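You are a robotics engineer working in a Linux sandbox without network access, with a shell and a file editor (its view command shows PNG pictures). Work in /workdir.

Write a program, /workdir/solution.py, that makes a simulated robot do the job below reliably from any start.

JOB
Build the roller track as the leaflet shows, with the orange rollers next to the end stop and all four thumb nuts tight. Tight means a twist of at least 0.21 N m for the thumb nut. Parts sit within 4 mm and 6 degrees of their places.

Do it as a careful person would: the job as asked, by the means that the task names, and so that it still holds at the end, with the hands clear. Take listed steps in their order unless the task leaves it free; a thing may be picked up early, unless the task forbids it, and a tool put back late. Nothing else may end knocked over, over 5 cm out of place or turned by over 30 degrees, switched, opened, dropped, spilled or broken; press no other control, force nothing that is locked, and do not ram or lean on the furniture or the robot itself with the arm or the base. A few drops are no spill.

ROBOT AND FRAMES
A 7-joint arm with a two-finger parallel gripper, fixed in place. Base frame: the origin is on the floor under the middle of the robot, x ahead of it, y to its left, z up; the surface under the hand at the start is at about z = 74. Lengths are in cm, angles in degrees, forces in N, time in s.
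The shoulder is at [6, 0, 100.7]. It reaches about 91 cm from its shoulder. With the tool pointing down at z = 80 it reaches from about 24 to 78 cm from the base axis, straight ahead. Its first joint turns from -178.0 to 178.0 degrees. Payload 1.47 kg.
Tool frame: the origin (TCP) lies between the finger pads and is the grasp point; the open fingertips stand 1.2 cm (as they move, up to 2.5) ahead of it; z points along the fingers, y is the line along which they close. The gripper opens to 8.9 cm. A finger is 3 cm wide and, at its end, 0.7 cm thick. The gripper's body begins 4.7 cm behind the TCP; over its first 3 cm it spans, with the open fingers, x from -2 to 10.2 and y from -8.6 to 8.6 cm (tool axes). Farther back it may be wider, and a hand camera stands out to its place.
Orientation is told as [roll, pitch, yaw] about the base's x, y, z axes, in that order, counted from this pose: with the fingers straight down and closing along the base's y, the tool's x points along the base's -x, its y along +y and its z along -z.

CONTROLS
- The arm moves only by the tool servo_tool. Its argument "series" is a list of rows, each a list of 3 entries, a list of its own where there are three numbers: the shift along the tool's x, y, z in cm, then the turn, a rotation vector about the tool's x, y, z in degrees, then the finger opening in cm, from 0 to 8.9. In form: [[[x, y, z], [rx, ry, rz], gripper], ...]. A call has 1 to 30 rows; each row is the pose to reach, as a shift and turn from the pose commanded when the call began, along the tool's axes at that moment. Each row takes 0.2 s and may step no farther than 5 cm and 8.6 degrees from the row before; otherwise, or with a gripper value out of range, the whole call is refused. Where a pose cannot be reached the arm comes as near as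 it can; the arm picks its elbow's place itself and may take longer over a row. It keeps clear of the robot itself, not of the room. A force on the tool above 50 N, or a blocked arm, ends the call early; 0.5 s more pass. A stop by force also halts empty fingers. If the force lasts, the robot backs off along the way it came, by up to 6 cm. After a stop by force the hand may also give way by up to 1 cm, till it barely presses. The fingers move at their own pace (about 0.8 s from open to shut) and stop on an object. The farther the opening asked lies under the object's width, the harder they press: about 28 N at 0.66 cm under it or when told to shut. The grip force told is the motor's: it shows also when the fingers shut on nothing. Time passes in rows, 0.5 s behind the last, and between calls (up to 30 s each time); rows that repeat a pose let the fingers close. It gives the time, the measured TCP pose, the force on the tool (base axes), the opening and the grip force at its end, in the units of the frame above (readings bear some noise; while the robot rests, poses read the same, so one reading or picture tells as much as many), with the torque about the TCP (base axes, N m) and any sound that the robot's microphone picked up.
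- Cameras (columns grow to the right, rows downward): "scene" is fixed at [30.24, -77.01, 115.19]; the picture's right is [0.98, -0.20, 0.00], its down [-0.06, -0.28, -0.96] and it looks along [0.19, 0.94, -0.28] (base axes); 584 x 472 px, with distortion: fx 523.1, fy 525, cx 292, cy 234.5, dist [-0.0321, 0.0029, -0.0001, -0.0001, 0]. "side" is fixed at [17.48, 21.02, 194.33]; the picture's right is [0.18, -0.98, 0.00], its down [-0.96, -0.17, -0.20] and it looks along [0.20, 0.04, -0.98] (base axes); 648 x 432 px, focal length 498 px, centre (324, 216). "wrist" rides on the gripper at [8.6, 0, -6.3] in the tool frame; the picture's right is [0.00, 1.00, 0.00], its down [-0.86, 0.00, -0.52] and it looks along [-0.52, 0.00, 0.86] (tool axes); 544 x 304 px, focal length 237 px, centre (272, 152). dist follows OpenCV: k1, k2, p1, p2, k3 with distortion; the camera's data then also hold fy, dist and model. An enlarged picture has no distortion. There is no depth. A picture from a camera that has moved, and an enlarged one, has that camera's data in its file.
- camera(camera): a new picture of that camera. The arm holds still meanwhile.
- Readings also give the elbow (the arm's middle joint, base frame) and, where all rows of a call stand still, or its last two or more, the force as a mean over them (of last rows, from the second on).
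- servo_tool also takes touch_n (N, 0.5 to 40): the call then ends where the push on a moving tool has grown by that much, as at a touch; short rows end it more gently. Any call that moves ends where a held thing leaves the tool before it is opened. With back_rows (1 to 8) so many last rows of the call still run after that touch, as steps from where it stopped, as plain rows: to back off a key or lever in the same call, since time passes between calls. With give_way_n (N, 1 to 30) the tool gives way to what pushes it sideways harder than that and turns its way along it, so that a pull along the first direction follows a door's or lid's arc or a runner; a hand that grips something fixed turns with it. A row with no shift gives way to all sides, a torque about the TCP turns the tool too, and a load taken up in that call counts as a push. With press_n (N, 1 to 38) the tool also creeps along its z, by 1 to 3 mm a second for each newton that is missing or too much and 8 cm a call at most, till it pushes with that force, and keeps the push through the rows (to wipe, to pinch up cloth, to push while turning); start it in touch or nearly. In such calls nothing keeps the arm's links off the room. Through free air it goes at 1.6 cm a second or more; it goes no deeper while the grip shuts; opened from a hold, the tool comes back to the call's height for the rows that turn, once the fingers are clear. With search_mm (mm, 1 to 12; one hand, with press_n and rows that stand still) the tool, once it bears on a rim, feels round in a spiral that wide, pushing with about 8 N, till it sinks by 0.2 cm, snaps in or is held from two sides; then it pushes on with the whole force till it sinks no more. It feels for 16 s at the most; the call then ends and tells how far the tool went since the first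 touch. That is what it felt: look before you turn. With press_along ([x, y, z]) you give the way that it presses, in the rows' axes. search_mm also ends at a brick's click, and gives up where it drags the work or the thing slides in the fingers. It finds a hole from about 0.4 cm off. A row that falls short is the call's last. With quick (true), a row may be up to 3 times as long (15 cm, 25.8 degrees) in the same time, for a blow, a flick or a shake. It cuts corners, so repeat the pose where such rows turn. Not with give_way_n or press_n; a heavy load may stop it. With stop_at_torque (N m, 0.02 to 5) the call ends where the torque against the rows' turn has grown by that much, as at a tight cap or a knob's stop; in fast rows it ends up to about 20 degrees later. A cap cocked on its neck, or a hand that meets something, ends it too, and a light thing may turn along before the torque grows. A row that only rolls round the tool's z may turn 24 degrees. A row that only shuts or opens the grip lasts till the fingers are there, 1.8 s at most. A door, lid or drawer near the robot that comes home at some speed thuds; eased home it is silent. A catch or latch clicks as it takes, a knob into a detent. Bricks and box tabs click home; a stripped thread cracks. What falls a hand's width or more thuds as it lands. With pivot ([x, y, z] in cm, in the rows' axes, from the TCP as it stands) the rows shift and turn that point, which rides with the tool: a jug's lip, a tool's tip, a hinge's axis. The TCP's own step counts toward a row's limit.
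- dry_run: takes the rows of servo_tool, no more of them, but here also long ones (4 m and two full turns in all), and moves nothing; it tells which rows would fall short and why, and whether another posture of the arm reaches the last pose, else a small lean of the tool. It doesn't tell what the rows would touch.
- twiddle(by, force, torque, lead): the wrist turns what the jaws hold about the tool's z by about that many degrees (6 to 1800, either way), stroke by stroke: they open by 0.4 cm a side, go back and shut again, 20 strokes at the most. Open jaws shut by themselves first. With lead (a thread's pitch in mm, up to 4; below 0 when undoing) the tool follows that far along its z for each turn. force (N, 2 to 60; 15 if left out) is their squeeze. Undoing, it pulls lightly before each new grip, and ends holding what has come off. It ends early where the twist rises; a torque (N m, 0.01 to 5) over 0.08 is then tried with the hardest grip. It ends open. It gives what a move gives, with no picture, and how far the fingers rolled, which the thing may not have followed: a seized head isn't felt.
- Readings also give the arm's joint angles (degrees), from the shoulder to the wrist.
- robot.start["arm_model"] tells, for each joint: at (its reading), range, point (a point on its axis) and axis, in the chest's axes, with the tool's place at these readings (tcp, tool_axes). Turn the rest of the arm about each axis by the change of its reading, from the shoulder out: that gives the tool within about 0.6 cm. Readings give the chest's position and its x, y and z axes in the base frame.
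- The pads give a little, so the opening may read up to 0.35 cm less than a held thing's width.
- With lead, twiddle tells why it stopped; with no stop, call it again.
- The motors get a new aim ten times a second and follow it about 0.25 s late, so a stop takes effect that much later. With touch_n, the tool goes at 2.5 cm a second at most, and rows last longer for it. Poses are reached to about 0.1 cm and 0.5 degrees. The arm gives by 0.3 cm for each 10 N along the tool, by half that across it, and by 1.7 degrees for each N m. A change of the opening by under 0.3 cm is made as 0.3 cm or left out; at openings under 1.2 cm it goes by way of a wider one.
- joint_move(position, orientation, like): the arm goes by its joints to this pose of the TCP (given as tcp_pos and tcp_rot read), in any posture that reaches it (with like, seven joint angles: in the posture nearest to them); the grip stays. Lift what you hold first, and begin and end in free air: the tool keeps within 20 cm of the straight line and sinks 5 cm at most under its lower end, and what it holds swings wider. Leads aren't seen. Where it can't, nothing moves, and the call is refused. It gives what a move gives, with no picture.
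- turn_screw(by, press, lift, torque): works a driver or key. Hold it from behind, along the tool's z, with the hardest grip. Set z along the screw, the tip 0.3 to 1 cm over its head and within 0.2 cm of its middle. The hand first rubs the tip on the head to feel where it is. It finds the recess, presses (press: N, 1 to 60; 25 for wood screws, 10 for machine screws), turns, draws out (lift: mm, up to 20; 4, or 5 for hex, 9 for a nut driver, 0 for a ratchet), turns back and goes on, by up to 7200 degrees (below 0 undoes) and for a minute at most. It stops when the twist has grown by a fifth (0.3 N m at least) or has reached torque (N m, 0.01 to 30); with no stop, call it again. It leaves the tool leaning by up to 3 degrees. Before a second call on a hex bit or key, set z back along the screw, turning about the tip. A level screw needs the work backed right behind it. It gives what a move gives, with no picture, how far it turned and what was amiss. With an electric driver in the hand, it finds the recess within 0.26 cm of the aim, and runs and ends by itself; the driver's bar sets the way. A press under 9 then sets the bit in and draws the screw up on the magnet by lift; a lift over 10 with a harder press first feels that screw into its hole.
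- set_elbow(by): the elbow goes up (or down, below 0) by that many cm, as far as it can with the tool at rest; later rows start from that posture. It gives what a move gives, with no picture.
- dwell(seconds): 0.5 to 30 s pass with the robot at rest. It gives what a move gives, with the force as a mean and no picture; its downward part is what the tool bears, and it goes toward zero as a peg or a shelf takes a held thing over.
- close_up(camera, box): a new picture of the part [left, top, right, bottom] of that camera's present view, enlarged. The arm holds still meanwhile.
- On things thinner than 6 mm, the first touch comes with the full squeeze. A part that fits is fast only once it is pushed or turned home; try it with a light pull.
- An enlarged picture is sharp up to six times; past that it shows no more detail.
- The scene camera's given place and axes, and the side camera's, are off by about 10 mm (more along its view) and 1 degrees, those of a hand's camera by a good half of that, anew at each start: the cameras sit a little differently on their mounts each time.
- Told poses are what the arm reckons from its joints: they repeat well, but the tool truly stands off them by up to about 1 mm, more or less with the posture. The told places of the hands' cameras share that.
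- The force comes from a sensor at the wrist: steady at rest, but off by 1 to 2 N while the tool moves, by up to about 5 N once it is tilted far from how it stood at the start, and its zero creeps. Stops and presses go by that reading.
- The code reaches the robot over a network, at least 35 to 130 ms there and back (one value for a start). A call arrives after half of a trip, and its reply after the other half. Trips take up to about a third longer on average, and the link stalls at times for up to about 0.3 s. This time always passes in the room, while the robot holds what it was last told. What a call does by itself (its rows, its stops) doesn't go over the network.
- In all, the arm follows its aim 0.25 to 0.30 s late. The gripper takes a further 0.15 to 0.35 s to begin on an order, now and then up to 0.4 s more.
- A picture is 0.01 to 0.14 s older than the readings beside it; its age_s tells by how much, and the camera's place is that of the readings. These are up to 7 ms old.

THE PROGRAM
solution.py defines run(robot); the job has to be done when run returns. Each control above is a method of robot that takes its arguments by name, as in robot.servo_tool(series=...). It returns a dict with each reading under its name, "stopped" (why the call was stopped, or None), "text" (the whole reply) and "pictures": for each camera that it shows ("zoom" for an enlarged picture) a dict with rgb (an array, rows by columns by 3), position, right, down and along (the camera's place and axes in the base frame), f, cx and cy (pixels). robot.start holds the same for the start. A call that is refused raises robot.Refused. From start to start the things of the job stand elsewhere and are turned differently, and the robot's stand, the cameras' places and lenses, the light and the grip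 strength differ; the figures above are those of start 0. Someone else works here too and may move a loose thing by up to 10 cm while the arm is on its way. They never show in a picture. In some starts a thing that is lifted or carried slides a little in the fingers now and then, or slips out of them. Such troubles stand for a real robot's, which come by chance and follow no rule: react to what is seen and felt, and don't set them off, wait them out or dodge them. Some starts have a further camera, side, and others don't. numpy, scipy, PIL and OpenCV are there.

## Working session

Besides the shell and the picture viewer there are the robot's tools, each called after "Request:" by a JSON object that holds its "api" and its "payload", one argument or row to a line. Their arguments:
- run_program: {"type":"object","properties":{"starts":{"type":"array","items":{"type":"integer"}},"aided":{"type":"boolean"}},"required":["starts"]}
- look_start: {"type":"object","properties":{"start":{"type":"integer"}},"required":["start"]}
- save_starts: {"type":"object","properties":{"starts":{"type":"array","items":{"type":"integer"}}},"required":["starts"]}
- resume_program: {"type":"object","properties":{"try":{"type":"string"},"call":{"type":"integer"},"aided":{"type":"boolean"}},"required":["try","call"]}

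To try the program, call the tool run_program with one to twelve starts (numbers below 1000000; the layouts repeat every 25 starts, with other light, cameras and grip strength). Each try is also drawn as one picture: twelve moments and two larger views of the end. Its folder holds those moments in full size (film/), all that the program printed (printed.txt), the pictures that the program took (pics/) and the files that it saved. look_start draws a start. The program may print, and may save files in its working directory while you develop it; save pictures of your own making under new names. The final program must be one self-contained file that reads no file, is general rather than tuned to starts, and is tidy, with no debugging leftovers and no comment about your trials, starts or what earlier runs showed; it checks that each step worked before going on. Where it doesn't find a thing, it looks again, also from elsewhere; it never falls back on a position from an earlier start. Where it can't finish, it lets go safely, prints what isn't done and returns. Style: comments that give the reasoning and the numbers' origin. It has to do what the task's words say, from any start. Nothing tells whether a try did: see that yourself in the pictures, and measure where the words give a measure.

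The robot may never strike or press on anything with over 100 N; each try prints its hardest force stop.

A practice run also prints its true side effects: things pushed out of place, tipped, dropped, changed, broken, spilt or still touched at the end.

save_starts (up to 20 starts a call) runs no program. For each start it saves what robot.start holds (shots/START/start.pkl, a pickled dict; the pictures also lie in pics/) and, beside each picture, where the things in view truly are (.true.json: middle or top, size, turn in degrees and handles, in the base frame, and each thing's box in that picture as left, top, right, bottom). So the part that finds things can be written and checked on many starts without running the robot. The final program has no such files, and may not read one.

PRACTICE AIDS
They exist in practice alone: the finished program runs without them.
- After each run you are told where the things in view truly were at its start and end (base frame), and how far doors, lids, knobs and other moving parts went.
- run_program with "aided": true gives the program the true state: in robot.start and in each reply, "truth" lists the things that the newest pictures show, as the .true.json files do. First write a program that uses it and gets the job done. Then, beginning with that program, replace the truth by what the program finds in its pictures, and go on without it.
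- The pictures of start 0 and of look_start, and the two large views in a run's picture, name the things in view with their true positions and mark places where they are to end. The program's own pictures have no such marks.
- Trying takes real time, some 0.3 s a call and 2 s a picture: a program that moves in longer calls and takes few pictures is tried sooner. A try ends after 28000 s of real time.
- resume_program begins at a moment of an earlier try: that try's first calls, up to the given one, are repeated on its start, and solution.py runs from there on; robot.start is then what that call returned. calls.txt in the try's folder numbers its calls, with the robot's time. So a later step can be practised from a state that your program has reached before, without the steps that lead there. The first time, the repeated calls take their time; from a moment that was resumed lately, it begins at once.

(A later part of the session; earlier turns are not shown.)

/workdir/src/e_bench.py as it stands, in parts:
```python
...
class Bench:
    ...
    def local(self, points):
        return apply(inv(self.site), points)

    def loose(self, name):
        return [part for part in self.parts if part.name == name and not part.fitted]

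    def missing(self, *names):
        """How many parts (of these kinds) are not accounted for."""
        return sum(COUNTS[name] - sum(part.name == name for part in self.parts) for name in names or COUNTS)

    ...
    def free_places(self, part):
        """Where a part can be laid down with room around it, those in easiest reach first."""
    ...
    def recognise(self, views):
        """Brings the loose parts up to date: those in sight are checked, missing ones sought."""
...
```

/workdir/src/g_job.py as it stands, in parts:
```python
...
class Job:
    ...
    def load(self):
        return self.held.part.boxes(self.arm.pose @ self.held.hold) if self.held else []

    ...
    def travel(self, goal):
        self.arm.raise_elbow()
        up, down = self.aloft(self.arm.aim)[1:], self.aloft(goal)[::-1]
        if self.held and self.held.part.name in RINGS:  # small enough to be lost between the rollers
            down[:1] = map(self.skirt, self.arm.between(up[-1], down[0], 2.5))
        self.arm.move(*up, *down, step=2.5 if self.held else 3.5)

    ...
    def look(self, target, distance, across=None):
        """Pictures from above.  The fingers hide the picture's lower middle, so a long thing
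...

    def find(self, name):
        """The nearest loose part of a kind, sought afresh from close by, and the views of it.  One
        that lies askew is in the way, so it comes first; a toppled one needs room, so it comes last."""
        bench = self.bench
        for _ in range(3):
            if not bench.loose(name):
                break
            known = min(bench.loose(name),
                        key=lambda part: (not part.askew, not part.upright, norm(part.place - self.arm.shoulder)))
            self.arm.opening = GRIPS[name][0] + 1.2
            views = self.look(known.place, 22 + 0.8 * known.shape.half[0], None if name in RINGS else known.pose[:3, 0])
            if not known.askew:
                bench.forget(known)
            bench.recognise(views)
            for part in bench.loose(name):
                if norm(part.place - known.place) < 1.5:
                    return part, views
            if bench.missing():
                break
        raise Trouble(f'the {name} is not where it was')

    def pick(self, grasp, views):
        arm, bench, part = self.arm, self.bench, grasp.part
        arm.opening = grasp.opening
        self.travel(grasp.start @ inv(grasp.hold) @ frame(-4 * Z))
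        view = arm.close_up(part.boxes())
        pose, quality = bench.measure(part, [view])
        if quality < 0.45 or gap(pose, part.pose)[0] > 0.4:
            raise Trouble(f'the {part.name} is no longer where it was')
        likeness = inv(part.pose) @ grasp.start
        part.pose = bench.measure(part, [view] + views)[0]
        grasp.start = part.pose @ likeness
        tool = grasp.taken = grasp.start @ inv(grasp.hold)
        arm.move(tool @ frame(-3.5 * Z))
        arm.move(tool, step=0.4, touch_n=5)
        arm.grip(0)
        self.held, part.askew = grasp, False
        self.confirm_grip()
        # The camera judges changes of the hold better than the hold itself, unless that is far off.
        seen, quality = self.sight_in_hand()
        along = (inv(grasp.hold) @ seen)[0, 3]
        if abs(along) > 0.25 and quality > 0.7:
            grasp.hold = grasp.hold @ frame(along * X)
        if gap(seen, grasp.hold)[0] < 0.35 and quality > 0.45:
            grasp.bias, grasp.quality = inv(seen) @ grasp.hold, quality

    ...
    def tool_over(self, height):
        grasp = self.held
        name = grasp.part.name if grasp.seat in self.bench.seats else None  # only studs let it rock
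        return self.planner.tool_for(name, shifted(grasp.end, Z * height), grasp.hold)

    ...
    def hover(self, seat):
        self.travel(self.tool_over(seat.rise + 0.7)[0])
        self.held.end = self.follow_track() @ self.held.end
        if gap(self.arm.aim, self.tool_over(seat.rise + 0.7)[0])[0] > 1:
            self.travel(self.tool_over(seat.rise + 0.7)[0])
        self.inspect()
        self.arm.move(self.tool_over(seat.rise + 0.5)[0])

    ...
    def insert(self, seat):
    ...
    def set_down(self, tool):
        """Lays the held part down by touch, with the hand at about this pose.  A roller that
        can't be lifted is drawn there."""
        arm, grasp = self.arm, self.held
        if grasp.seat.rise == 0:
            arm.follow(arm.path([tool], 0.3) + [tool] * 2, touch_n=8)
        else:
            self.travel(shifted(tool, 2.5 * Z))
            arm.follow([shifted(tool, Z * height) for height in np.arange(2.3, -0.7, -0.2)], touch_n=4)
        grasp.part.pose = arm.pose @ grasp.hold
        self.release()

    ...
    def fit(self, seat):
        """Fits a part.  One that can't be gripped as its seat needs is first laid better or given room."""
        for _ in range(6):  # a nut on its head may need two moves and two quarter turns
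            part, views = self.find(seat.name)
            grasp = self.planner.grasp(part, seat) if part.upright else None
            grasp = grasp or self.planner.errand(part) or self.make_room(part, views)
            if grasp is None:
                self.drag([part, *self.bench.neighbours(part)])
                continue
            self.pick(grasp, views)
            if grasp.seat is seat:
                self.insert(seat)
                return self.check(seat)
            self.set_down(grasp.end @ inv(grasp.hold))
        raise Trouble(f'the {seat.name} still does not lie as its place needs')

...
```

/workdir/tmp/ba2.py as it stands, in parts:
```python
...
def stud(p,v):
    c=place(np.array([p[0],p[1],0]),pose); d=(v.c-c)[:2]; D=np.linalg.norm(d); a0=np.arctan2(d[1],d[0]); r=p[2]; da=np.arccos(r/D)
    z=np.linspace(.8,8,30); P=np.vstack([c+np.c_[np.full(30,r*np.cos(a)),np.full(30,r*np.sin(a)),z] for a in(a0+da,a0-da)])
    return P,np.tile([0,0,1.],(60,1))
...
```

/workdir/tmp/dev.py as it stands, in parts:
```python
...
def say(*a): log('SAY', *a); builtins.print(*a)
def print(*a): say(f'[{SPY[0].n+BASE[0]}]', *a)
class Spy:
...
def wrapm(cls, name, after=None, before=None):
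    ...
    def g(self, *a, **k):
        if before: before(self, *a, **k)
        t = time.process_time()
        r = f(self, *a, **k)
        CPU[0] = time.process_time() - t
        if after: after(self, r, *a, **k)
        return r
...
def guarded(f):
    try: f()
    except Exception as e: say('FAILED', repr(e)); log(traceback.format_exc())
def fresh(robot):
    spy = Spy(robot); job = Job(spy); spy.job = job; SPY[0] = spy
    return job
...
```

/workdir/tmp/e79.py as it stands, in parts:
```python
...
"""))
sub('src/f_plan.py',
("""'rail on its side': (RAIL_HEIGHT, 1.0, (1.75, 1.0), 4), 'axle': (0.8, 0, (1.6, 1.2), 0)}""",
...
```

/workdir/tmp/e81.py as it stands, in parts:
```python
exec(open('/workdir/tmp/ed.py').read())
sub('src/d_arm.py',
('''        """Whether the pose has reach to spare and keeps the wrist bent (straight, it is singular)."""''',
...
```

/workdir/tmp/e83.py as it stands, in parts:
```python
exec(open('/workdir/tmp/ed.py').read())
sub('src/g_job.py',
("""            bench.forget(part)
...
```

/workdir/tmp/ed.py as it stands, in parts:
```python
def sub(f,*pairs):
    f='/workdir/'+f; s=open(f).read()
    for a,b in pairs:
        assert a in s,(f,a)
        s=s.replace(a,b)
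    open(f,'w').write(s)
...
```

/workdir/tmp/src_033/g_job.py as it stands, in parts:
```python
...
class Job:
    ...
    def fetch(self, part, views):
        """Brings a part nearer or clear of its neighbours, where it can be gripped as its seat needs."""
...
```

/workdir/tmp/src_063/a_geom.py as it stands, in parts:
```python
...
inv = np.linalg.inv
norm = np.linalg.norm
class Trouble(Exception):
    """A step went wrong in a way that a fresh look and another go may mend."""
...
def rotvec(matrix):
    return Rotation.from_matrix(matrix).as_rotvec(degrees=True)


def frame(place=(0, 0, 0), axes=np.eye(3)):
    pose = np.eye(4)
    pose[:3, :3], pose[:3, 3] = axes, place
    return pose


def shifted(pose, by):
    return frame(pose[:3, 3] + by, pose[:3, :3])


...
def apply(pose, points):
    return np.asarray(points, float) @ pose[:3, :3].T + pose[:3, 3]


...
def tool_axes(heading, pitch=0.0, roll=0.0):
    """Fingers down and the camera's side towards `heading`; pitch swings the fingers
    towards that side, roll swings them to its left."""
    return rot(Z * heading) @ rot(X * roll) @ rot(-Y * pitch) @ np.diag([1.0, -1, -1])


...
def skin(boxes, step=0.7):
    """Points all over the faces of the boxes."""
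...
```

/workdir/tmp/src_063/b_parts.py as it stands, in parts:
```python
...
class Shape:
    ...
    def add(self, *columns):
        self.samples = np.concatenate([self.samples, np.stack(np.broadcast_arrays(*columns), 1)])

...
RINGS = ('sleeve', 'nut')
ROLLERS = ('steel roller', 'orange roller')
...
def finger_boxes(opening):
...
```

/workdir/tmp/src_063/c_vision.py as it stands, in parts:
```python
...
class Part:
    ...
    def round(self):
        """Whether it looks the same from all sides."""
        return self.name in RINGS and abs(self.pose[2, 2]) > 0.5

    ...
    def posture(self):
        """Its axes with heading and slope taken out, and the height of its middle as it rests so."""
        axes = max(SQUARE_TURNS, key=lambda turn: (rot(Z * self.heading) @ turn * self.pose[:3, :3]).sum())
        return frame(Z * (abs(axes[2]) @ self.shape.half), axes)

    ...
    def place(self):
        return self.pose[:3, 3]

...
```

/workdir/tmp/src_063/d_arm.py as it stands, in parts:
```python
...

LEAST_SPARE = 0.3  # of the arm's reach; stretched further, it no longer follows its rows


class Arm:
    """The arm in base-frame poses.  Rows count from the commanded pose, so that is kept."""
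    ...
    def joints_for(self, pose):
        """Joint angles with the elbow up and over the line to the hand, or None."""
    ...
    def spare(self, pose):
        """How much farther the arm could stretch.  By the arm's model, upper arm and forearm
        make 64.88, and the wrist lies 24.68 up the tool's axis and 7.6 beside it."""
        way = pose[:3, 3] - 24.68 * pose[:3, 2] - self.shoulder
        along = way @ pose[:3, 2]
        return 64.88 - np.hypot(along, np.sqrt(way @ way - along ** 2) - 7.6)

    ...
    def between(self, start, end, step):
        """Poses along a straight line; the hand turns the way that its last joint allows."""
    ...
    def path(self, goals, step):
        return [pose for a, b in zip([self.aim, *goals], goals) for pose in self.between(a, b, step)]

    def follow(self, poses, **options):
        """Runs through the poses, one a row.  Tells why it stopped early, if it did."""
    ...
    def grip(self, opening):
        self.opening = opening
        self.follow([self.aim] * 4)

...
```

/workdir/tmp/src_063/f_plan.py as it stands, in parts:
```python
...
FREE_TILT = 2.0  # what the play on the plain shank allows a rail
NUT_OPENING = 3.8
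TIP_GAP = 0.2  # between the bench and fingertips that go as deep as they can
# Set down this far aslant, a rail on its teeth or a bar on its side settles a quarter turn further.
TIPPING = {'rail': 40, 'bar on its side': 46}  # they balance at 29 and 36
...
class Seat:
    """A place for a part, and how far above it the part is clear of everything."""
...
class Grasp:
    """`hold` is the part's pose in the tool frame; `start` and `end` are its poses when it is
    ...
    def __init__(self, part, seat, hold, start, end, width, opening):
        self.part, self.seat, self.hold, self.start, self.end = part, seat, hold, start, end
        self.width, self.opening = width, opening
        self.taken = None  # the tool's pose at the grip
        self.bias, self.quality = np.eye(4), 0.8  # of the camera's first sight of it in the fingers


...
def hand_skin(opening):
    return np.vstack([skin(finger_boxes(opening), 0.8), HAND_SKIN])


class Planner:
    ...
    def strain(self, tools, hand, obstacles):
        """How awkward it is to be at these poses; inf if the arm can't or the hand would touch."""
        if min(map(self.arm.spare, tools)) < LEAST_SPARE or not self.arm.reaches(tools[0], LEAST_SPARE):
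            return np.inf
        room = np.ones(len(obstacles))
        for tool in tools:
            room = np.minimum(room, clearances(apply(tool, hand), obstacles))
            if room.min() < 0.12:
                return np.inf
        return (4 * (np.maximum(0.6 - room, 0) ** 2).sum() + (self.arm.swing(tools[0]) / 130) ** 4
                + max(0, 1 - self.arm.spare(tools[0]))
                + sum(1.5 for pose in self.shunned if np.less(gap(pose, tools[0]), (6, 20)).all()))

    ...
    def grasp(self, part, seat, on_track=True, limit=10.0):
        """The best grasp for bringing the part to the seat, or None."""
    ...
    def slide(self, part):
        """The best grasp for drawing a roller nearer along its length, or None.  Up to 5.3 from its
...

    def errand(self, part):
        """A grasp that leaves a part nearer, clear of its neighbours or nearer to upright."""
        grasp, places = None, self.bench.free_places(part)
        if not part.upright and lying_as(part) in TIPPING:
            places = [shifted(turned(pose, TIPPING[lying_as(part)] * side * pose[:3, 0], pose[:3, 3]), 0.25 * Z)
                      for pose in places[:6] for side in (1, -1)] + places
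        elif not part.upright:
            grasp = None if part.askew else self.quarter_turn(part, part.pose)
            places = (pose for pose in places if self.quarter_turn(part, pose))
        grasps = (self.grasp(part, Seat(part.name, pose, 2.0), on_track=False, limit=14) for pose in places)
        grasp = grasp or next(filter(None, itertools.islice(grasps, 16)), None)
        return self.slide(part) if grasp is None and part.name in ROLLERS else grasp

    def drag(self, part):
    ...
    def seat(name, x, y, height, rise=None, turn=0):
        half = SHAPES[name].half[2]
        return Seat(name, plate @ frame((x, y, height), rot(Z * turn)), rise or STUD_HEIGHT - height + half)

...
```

```bash
cd /workdir; grep -E -B7 "fell short|left the tool" runs/067_start250/log.txt | cut -c1-260
```

```text
PLAN nut at [  6.28 -20.28   0.  ] p-0 tip[ 0.    0.   -0.53] r0/0 sw-20/83 o4.1 cpu0.5
  #450 t858 servo 16  p[  6.3  -20.26   5.94] F[0.9, -0.3, 0.9] M[0.05, 0.12, -0.01] w4.09 g0.1 J[24, 0, -4, 148, 0, 32, 20] 
MEASURE nut loose [-0.09 -0.03  0.  ] [0. 0. 0.] q1.00 
  #452 t860 servo 4  p[  6.31 -20.27   5.45] F[0.7, 0.2, 0.5] M[-0.02, 0.09, -0.02] w4.09 g0.1 J[24, 0, -4, 148, 0, 32, 20] 
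  #453 t863 servo 12 {'touch_n': 5} p[  6.31 -20.28   1.99] F[1.1, 0.1, 0.8] M[0.01, 0.15, -0.02] w4.09 g0.1 J[24, 6, -4, 149, 1, 25, 19] 
  #454 t865 servo 4  p[  6.31 -20.27   2.  ] F[1.1, 0.1, 1.1] M[-0.01, 0.15, -0.02] w2.97 g28.1 J[24, 6, -4, 149, 1, 25, 19] 
INSPECT nut [-0.14 -0.03  0.05] [-0.09 -0.04 -0.  ] q0.93 
  #456 t868 servo 30  p[ -0.58 -16.45  13.41] F[1.1, 0.2, 0.7] M[0.0, 0.13, -0.01] w0.0 g17.7 J[32, -8, 0, 141, 0, 47, -13] heard: thud|stopped in row 15: the held thing left the tool
SAY [456] ['heard: thud']
SAY [456] Trouble: stopped in row 15: the held thing left the tool; the commanded pose is now the measured one
--
  #532 t996 set_e 0 {'by': 30} p[-14.34 -21.23   5.39] F[1.8, -2.8, -0.6] M[0.31, 0.22, -0.17] w3.53 g0.0 J[96, 19, -33, 128, -7, 68, -25] out of reach, approached as far as the arm can: row 1
  #533 t1001 servo 24  p[-11.12 -25.51  14.85] F[0.9, -0.3, 1.5] M[0.0, 0.18, 0.03] w4.12 g0.0 J[69, -53, -27, 173, -33, 42, 23] 
RECOGNISE 19 cpu2.3
ERRAND nut (np.float64(0.0), np.float64(1.0), array([-11.09, -24.21,   0.68]), array([-11.09, -24.21,   0.5 ])) cpu1.1
  #538 t1006 set_e 0 {'by': 30} p[-11.11 -25.53  14.83] F[0.9, -0.1, 1.9] M[-0.03, 0.19, 0.02] w4.12 g0.1 J[53, -50, -7, 174, -9, 37, 6] out of reach, approached as far as the arm can: row 1
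  #539 t1011 servo 21  p[ -8.89 -26.76  15.13] F[0.4, 0.3, 2.8] M[-0.27, 0.13, 0.02] w4.12 g0.1 J[65, -116, -85, 181, -80, 76, -6] out of reach, approached as far as the arm can: row 10 (row 10: joint 2, 4 at its end (1 is at the shoulder); short by 0.5 cm and
  #540 t1012 servo 7  p[ -8.71 -26.75  14.85] F[0.7, 0.8, 2.4] M[-0.29, 0.15, 0.02] w4.12 g0.1 J[64, -116, -86, 181, -80, 76, -7] out of reach, approached as far as the arm can: row 1 (row 1: joint 2, 4 at its end (1 is at the shoulder); short by 2.5 cm and 5.
SAY [540] Trouble: the arm fell short
--
  #544 t1017 set_e 0 {'by': 30} p[ -7.57 -29.03  17.95] F[0.8, 0.6, 2.5] M[-0.28, 0.16, 0.04] w4.72 g0.0 J[57, -111, -68, 181, -57, 72, -15] out of reach, approached as far as the arm can: row 1
  #545 t1022 servo 15  p[-11.12 -25.38  14.57] F[1.1, 0.0, 2.0] M[-0.05, 0.22, 0.03] w4.12 g0.0 J[92, -68, -50, 170, -61, 59, 42] 
RECOGNISE 19 cpu2.5
ERRAND nut (np.float64(0.0), np.float64(1.0), array([-11.11, -24.19,   0.68]), array([-11.11, -24.19,   0.5 ])) cpu1.1
  #550 t1027 set_e 0 {'by': 30} p[-11.   -25.39  14.54] F[0.9, 0.0, 2.0] M[-0.06, 0.19, 0.01] w4.12 g0.1 J[59, -50, -16, 174, -20, 37, 14] out of reach, approached as far as the arm can: row 1
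  #551 t1030 servo 21  p[ -8.79 -26.83  15.13] F[0.3, 0.8, 2.7] M[-0.34, 0.11, -0.01] w4.12 g0.1 J[62, -116, -87, 181, -79, 75, -10] out of reach, approached as far as the arm can: row 10 (row 10: joint 2, 4 at its end (1 is at the shoulder); short by 0.3 cm a
  #552 t1031 servo 7  p[ -8.6  -26.85  14.71] F[0.3, 0.8, 3.2] M[-0.37, 0.12, -0.01] w4.12 g0.1 J[60, -115, -90, 181, -80, 75, -12] out of reach, approached as far as the arm can: row 1 (row 1: joint 2, 4 at its end (1 is at the shoulder); short by 2.3 cm and 
SAY [552] Trouble: the arm fell short
--
  #592 t1080 set_e 0 {'by': 30} p[ 27.04 -20.86  34.2 ] F[1.5, 0.5, 1.9] M[-0.15, 0.29, 0.04] w0.79 g0.0 J[44, -18, -50, 117, 13, 55, -57] out of reach, approached as far as the arm can: row 1
  #593 t1081 set_e 0 {'by': 30} p[ 26.98 -20.85  34.2 ] F[0.9, 0.3, 2.4] M[-0.16, 0.26, 0.02] w0.79 g0.1 J[26, -13, -35, 117, 21, 57, -63] out of reach, approached as far as the arm can: row 1
  #594 t1087 servo 22  p[-11.13 -25.35  14.55] F[1.2, 0.0, 1.7] M[-0.05, 0.23, 0.03] w4.12 g0.0 J[36, -49, 16, 174, 20, 37, -13] 
RECOGNISE 19 cpu2.4
ERRAND nut (np.float64(0.0), np.float64(1.0), array([-11.08, -24.23,   0.68]), array([-11.08, -24.23,   0.5 ])) cpu1.1
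  #599 t1094 servo 21  p[ -8.73 -26.77  15.05] F[0.7, 1.2, 2.6] M[-0.36, 0.15, 0.02] w4.12 g0.0 J[62, -116, -87, 181, -79, 75, -10] out of reach, approached as far as the arm can: row 10 (row 10: joint 2, 4 at its end (1 is at the shoulder); short by 0.3 cm an
  #600 t1095 servo 7  p[ -8.62 -26.79  14.79] F[0.3, 1.0, 2.1] M[-0.29, 0.1, -0.01] w4.12 g0.0 J[62, -115, -88, 181, -79, 75, -11] out of reach, approached as far as the arm can: row 1 (row 1: joint 2, 4 at its end (1 is at the shoulder); short by 2.4 cm and 4
SAY [600] Trouble: the arm fell short
--
  #643 t1151 joint 0  p[-0.68 -3.92 40.  ] F[1.4, 0.1, 2.1] M[-0.1, 0.33, 0.05] w4.12 g0.0 J[38, -16, -2, 116, -1, 49, 1] 
  #644 t1152 servo 4  p[-0.68 -3.93 40.05] F[1.4, 0.4, 2.2] M[-0.14, 0.33, 0.03] w4.12 g0.1 J[38, -16, -2, 116, -1, 49, 1] 
  #645 t1157 servo 19  p[-11.05 -25.34  14.58] F[1.0, 0.0, 1.2] M[-0.03, 0.2, 0.02] w4.12 g0.1 J[46, -49, 3, 174, 4, 35, -3] 
RECOGNISE 19 cpu2.5
ERRAND nut (np.float64(0.0), np.float64(1.0), array([-11.09, -24.21,   0.68]), array([-11.09, -24.21,   0.5 ])) cpu1.3
  #650 t1164 servo 21  p[ -8.9  -26.7   15.07] F[0.9, 0.7, 2.7] M[-0.32, 0.17, 0.04] w4.12 g0.1 J[65, -116, -85, 181, -80, 76, -6] out of reach, approached as far as the arm can: row 10 (row 10: joint 2, 4 at its end (1 is at the shoulder); short by 0.5 cm and
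  #651 t1165 servo 7  p[ -8.82 -26.79  14.85] F[0.6, 0.5, 2.9] M[-0.31, 0.15, 0.03] w4.12 g0.2 J[63, -116, -87, 181, -80, 75, -8] out of reach, approached as far as the arm can: row 1 (row 1: joint 2, 4 at its end (1 is at the shoulder); short by 2.4 cm and 5.
SAY [651] Trouble: the arm fell short
--
  #692 t1218 set_e 0 {'by': 30} p[ 37.02 -20.94  34.21] F[1.2, 0.4, 2.3] M[-0.17, 0.28, 0.02] w0.82 g0.0 J[16, 8, -39, 96, 36, 68, -78] out of reach, approached as far as the arm can: row 1
  #693 t1219 set_e 0 {'by': 30} p[ 37.02 -20.94  34.19] F[1.4, 0.2, 2.4] M[-0.15, 0.32, 0.05] w0.82 g0.2 J[16, 8, -39, 96, 36, 68, -78] out of reach, approached as far as the arm can: row 1
  #694 t1225 servo 24  p[-11.05 -25.37  14.54] F[0.9, -0.4, 1.3] M[0.03, 0.18, 0.03] w4.03 g0.1 J[33, -50, 19, 174, 24, 38, -16] 
RECOGNISE 19 cpu1.9
ERRAND nut (np.float64(0.0), np.float64(1.0), array([-11.08, -24.25,   0.68]), array([-11.08, -24.25,   0.5 ])) cpu1.1
  #699 t1232 servo 21  p[ -8.86 -26.77  15.1 ] F[0.7, 0.6, 2.5] M[-0.31, 0.14, 0.03] w4.03 g0.1 J[64, -116, -86, 181, -80, 76, -8] out of reach, approached as far as the arm can: row 10 (row 10: joint 2, 4 at its end (1 is at the shoulder); short by 0.4 cm and
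  #700 t1232 servo 7  p[ -8.76 -26.83  14.81] F[0.5, 0.8, 2.4] M[-0.32, 0.12, 0.0] w4.03 g0.1 J[62, -115, -88, 181, -80, 75, -10] out of reach, approached as far as the arm can: row 1 (row 1: joint 2, 4 at its end (1 is at the shoulder); short by 2.4 cm and 5.
SAY [700] Trouble: the arm fell short
```

```bash
cd /workdir; sed -n '/#700/,$p' runs/067_start250/log.txt | grep -E "ERRAND|PLAN|servo" | head -24 | cut -c1-200; cat > tmp/t.py <<'EOF'
import pickle,sys
src=''.join(open(f'/workdir/src/{n}.py').read() for n in ['a_geom','b_parts','c_vision','d_arm','e_bench','f_plan','g_job'])
exec(src)
d=pickle.load(open('/workdir/runs/067_start250/state_64.pkl','rb')) if 0 else None
import glob
d=pickle.load(open(sorted(glob.glob('/workdir/runs/067_start250/state_*.pkl'))[0],'rb'))
class R: start=d['start']
a=Arm(R)
print(a.model['range'])
for pitch in (-40,0,31,54):
  for r in (20,24,28,32,36,40,44):
    for z in (77,88):
        p=frame((r,0,z),tool_axes(0,pitch)); j=a.joints_for(p)
        print(pitch,r,z,round(a.spare(p),1),None if j is None else j.round(), end=' | ')
    print()
EOF
python3 tmp/t.py
```

```text
  #700 t1232 servo 7  p[ -8.76 -26.83  14.81] F[0.5, 0.8, 2.4] M[-0.32, 0.12, 0.0] w4.03 g0.1 J[62, -115, -88, 181, -80, 75, -10] out of reach, approached as far as the arm can: row 1 (row 1: joint 2,
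  #701 t1234 servo 4  p[ -8.76 -26.83  14.81] F[0.5, 0.8, 2.7] M[-0.34, 0.13, 0.01] w4.65 g0.0 J[62, -115, -88, 181, -80, 75, -10] 
  #702 t1236 servo 7  p[ -7.41 -29.05  17.81] F[1.0, 0.7, 2.8] M[-0.33, 0.19, 0.06] w4.65 g0.1 J[57, -116, -72, 181, -61, 76, -15] 
  #705 t1244 servo 24  p[30.97  0.13 34.13] F[1.1, 0.6, 2.0] M[-0.17, 0.26, 0.01] w0.73 g0.0 J[134, -61, -84, 74, -57, 73, -12] 
  #712 t1252 servo 19  p[-0.66 -3.83 40.23] F[1.3, 0.0, 2.2] M[-0.1, 0.32, 0.04] w0.73 g0.0 J[154, 27, -132, 114, 31, 55, -21] 
  #714 t1257 servo 4  p[-0.65 -3.83 40.24] F[1.2, 0.3, 2.4] M[-0.13, 0.31, 0.01] w0.73 g0.1 J[36, -16, -1, 115, -1, 50, 0] 
  #715 t1260 servo 12  p[-4.99  0.07 34.14] F[1.2, 0.3, 2.1] M[-0.16, 0.27, 0.03] w0.73 g0.0 J[40, -9, -1, 119, 4, 40, -8] 
  #720 t1265 servo 20  p[-41.02  -0.    34.15] F[1.3, -0.1, 2.1] M[-0.1, 0.28, 0.06] w0.73 g0.0 J[56, 11, 27, 95, -29, 53, 49] 
  #727 t1271 servo 16  p[-36.98 -20.89  34.1 ] F[1.2, 0.4, 2.1] M[-0.17, 0.27, 0.02] w0.73 g0.1 J[63, -30, 26, 132, -11, 52, 48] 
  #733 t1277 servo 19  p[ -4.98 -22.96  33.99] F[1.4, 0.5, 2.2] M[-0.2, 0.31, 0.03] w0.73 g0.1 J[69, -64, -23, 151, -28, 62, 14] 
  #738 t1282 servo 19  p[ 26.99 -21.05  34.07] F[1.2, 0.3, 2.3] M[-0.17, 0.27, 0.02] w0.73 g0.0 J[81, -55, -66, 116, -37, 64, -22] 
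  #745 t1292 servo 22  p[-11.04 -25.29  14.59] F[0.7, 0.0, 1.6] M[-0.05, 0.15, 0.02] w4.12 g0.1 J[32, -50, 21, 174, 26, 38, -17] 
ERRAND nut (np.float64(0.0), np.float64(1.0), array([-11.1 , -24.2 ,   0.68]), array([-11.1, -24.2,   0.5])) cpu1.1
  #750 t1302 servo 21  p[ -7.55 -27.84   4.5 ] F[0.3, 1.4, 2.6] M[-0.43, 0.04, 0.03] w4.12 g0.0 J[53, -93, -127, 173, -83, 52, -58] 
  #752 t1304 servo 4  p[ -7.83 -27.45   4.28] F[0.6, 1.0, 2.9] M[-0.42, 0.06, 0.05] w4.12 g0.0 J[54, -93, -128, 172, -85, 51, -57] 
  #753 t1307 servo 12 {'touch_n': 5} p[ -9.78 -25.52   2.12] F[0.1, 0.6, 3.2] M[-0.44, 0.01, 0.0] w4.12 g0.0 J[62, -97, -135, 169, -97, 47, -50] 
  #754 t1309 servo 4  p[ -9.77 -25.53   2.11] F[0.0, 0.8, 3.3] M[-0.46, 0.0, -0.01] w2.77 g27.8 J[62, -97, -135, 169, -97, 47, -50] 
  #757 t1318 servo 30  p[-12.09 -23.18   4.8 ] F[1.4, -2.2, -1.0] M[0.2, 0.17, -0.14] w2.77 g28.2 J[97, 16, -36, 134, -9, 65, -25] 
  #758 t1319 servo 1  p[-12.1  -23.17   4.82] F[1.5, -2.1, -0.8] M[0.2, 0.19, -0.15] w2.77 g27.3 J[97, 16, -36, 134, -9, 65, -25] 
  #759 t1322 servo 15 {'touch_n': 4} p[-12.15 -23.17   2.14] F[1.4, -2.4, -0.1] M[0.22, 0.17, -0.14] w2.77 g27.8 J[95, 20, -34, 134, -7, 61, -26] stopped in row 15: the force on the tool changed by as
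  #760 t1324 servo 4  p[-12.15 -23.17   2.14] F[1.4, -2.7, -1.1] M[0.23, 0.17, -0.13] w3.46 g0.1 J[95, 20, -34, 134, -7, 61, -26] 
  #761 t1326 servo 7  p[-13.78 -21.45   5.37] F[1.2, -1.9, -0.8] M[0.15, 0.16, -0.13] w3.46 g0.1 J[95, 18, -34, 129, -7, 68, -25] 
  #764 t1334 servo 24  p[-11.09 -25.42  14.19] F[0.7, -0.1, 1.6] M[-0.05, 0.16, 0.02] w4.09 g0.1 J[68, -52, -27, 174, -34, 39, 23] 
PLAN nut at [-11.06 -24.19   0.  ] p-5 tip[-0.1   0.   -0.39] r0/0 sw-2/-47 o4.1 cpu0.3
[[-175.  175.]
 [-116.  118.]
 [-175.  175.]
 [  -3.  181.]
 [-175.  175.]
 [ -95.  178.]
 [-175.  175.]]
-40 20 77 40.8 [ -0.  -1.  -0. 160.  -0.  61.  -0.] | -40 20 88 38.4 [ -0. -22.   0. 156.  -0.  86.  -0.] | 
-40 24 77 36.8 [ -0.   5.  -0. 153.  -0.  63.  -0.] | -40 24 88 34.7 [ -0. -14.  -0. 148.  -0.  85.  -0.] | 
-40 28 77 32.8 [ -0.  11.  -0. 144.  -0.  65.  -0.] | -40 28 88 31.0 [ -0.  -6.  -0. 141.  -0.  85.  -0.] | 
-40 32 77 28.8 [ -0.  16.  -0. 136.  -0.  68.  -0.] | -40 32 88 27.2 [ -0.   1.  -0. 132.  -0.  86.  -0.] | 
-40 36 77 24.8 [ -0.  21.  -0. 127.  -0.  71.  -0.] | -40 36 88 23.3 [ -0.   8.  -0. 124.  -0.  88.  -0.] | 
-40 40 77 20.8 [ -0.  27.  -0. 118.  -0.  75.  -0.] | -40 40 88 19.5 [ -0.  15.  -0. 114.  -0.  90.  -0.] | 
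-40 44 77 16.8 [ -0.  33.  -0. 108.  -0.  79.  -0.] | -40 44 88 15.6 [ -0.  22.  -0. 104.  -0.  94.  -0.] | 
0 20 77 58.4 None | 0 20 88 51.3 None | 
0 24 77 54.4 None | 0 24 88 49.0 None | 
0 28 77 50.5 None | 0 28 88 46.1 [ -0. -50.  -0. 171.   0.  59.  -0.] | 
0 32 77 46.5 [ -0. -14.  -0. 171.  -0.  22.  -0.] | 0 32 88 42.9 [ -0. -37.  -0. 164.   0.  53.  -0.] | 
0 36 77 42.5 [ -0.  -6.  -0. 164.  -0.  22.  -0.] | 0 36 88 39.5 [ -0. -27.  -0. 158.   0.  49.  -0.] | 
0 40 77 38.5 [ -0.   1.  -0. 156.  -0.  24.  -0.] | 0 40 88 35.9 [ -0. -18.  -0. 151.   0.  47.  -0.] | 
0 44 77 34.5 [ -0.   7.  -0. 148.  -0.  26.  -0.] | 0 44 88 32.2 [ -0. -10.  -0. 143.  -0.  47.  -0.] | 
31 20 77 57.0 None | 31 20 88 57.9 None | 
31 24 77 58.3 None | 31 24 88 60.2 None | 
31 28 77 57.9 None | 31 28 88 59.6 None | 
31 32 77 55.5 None | 31 32 88 56.7 None | 
31 36 77 52.3 None | 31 36 88 53.2 None | 
31 40 77 48.8 [  0.   8.  -0. 176.  -0. -35.  -0.] | 31 40 88 49.4 None | 
31 44 77 45.0 [ -0.  11.  -0. 169.  -0. -31.  -0.] | 31 44 88 45.6 [ -0. -23.  -0. 170.   0.   2.  -0.] | 
54 20 77 61.5 None | 54 20 88 56.8 None | 
54 24 77 61.0 None | 54 24 88 57.1 None | 
54 28 77 57.7 None | 54 28 88 59.9 None | 
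54 32 77 54.0 None | 54 32 88 60.3 None | 
54 36 77 50.1 None | 54 36 88 57.8 None | 
54 40 77 46.8 None | 54 40 88 54.4 None | 
54 44 77 44.4 [ -0.  42.  -0. 167.  -0. -83.  -0.] | 54 44 88 50.6 None | 
```

```bash
cd /workdir; python3 - <<'EOF'
import sys; sys.path.insert(0,'tmp')
from ed import sub
sub('src/d_arm.py', ('''LEAST_SPARE = 0.3  # of the arm's reach; stretched further, it no longer follows its rows
''','''LEAST_SPARE = 0.3  # of the arm's reach; stretched further, it no longer follows its rows
MOST_SPARE = 49.5  # folded so far, the elbow is 5 degrees from its end
'''))
sub('src/f_plan.py', ('''            return np.inf
        room = np.ones(len(obstacles))
''','''            return np.inf
        if max(self.arm.spare(shifted(tools[0], Z * up)) for up in (5, 10)) > MOST_SPARE:  # the hand comes from above
            return np.inf
        room = np.ones(len(obstacles))
'''),
('''NUT_OPENING = 3.8
''','''NUT_OPENING = 3.8
RING_OPENING = 4.2  # takes in a sleeve even across its diagonal (3.6)
'''),
('''    def errand(self, part):
''','''    def fetch(self, part):
        """A grasp for drawing a ring out of a tight spot, or None.  It only has to come between
        the pads, however it lies and up to half way to their edge."""
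        obstacles, hand, tools = self.bench.obstacles(part), hand_skin(RING_OPENING), []
        floor, fingers = part.place[2] - part.posture[2, 3], skin(finger_boxes(2), 99)
        for heading, pitch, offset in itertools.product(range(0, 360, 15), (0, 12, -12), (0, 0.8, -0.8)):
            tool = frame(part.place, tool_axes(heading, pitch)) @ frame(offset * X)
            tool = tool @ frame(Z * (floor + TIP_GAP - apply(tool, fingers)[:, 2].min()) / tool[2, 2])
            tools.append((abs(offset) + self.strain([tool, tool @ frame(-4 * Z)], hand, obstacles), tool))
        tools = [tool for cost, tool in sorted(tools, key=lambda entry: entry[0])[:12] if cost < np.inf]
        ways = dict.fromkeys(tuple((pose[:3, 3] - part.place) * [1, 1, 0]) for pose in self.bench.free_places(part))
        for way, tool in itertools.product([np.array(way) for way in ways if 2 < norm(way) < 9], tools):
            line = [shifted(tool, way * share) for share in np.linspace(1, 0, 9)]
            if self.strain([*line, line[0] @ frame(-4 * Z)], hand, obstacles) < np.inf:
                end = shifted(part.pose, way)
                return Grasp(part, Seat(part.name, end, 0), inv(tool) @ part.pose, part.pose, end, None, RING_OPENING)
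        return None

    def errand(self, part):
'''),
('''        return self.slide(part) if grasp is None and part.name in ROLLERS else grasp
''','''        if grasp is None and part.name in ROLLERS + RINGS:
            return self.slide(part) if part.name in ROLLERS else self.fetch(part)
        return grasp
'''),
('''        self.width, self.opening = width, opening
''','''        self.width, self.opening = width, opening  # the width is None where only the grip will tell it
'''))
sub('src/g_job.py', ('''        arm.grip(0)
        self.held, part.askew = grasp, False
''','''        arm.grip(0)
        grasp.width = grasp.width or max(arm.width, 1.1)  # no ring is thinner than a nut's head
        self.held, part.askew = grasp, False
'''),
('''self.arm.between(up[-1], down[0], 2.5))''','''self.arm.between(up[-1], down[0], 4.5))'''),
('''    def find(self, name):
        """The nearest loose part of a kind, sought afresh from close by, and the views of it.  One
        that lies askew is in the way, so it comes first; a toppled one needs room, so it comes last."""
        bench = self.bench
''','''    def find(self, seat):
        """The next loose part for a seat, sought afresh from close by, and the views of it.  One that
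        lies askew is in the way, so it comes first; a toppled one needs room, so it comes last.  The
        leaning hand needs room on the robot's side, while a ring should have a short way to its stud."""
        bench, name = self.bench, seat.name
        near = seat.pose[:3, 3] if name in RINGS else self.arm.shoulder
'''),
('''            known = min(bench.loose(name),
                        key=lambda part: (not part.askew, not part.upright, norm(part.place - self.arm.shoulder)))
''','''            known = min(bench.loose(name), key=lambda part: (not part.askew, not part.upright, norm(part.place - near)))
'''),
('self.find(seat.name)','self.find(seat)'),
('''with the hand at about this pose.  A roller that
        can't be lifted is drawn there."""''','''with the hand at about this pose.  One that
        isn't held well enough to be lifted is drawn there."""'''))
EOF
cat > tmp/x2.py <<'EOF'
def _skip(s, seat, *a): seat.twist = 0.3
Job.run_down = _skip; Job.pull_tight = _skip
def inject(job, names, seed, lo=0.2, hi=0.97):
    rng = np.random.default_rng(seed); done = set(); hover = job.hover; arm = job.arm
    def dropping(seat):
        if seat.name not in names or id(seat) in done: return hover(seat)
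        done.add(id(seat)); goals = []
        arm.move = lambda *g, **k: goals.extend(g)
        job.travel(job.tool_over(seat.rise + 0.7)[0]); del arm.move
        poses = arm.path(goals, 2.5); n = len(poses)
        k = int(rng.uniform(lo, hi) * len(poses)); share = k / len(poses)
        if k > 24: arm.follow(poses[:k - 24]); poses, k = poses[k - 24:], 24
        poses = (poses + [poses[-1]] * 5)[:k + 4]; rows = []
        for j, pose in enumerate(poses):
            c = inv(arm.aim) @ pose; rows.append([c[:3, 3].tolist(), rotvec(c[:3, :3]).tolist(), 0.0 if j < k - 2 else job.held.width + 0.7])
        arm.reading = arm.robot.servo_tool(series=rows); arm.aim = arm.pose; arm.opening = job.held.width + 0.7
        arm.reading = arm.robot.dwell(seconds=1)
        WHERE[:] = [(poses[k] @ job.held.hold)[:3, 3]]
        say('DROP', seat.name, f'{k}/{n}', job.bench.local(WHERE[0])[:2])
        raise Trouble('dropped')
    job.hover = dropping
WHERE = []
_survey = Job.survey
def survey(s):
    if WHERE:
        p = WHERE.pop(); s.arm.opening = 0.8
        s.bench.recognise(s.look(np.r_[p[:2], s.bench.level], 40))
    if s.bench.missing() or s.bench.leaflet is None or not QUICK[0]: _survey(s)
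    QUICK[0] = True
    say('  NOW', [(p.name, s.bench.local(p.place).round(1).tolist(), round(p.pose[2, 2])) for p in s.bench.parts if p.name in RINGS and not p.fitted and p not in SEEN and SEEN]); SEEN[:] = s.bench.parts
QUICK = [False]; SEEN = []
Job.survey = survey
wrapm(Planner, 'fetch', lambda s, g, part: say('  FETCH', part.name, s.bench.local(part.place), g and s.bench.local(g.end[:3, 3]), f'cpu{CPU[0]:.1f}'))
def seed_of(robot): return int(robot.start['pictures']['wrist']['rgb'].astype(int).sum())
def run(robot):
    job = fresh(robot); inject(job, RINGS, seed_of(robot)); guarded(job.run)
EOF
./mk.sh x2; awk 'length>120' src/*.py
```

```text
(no output)
```

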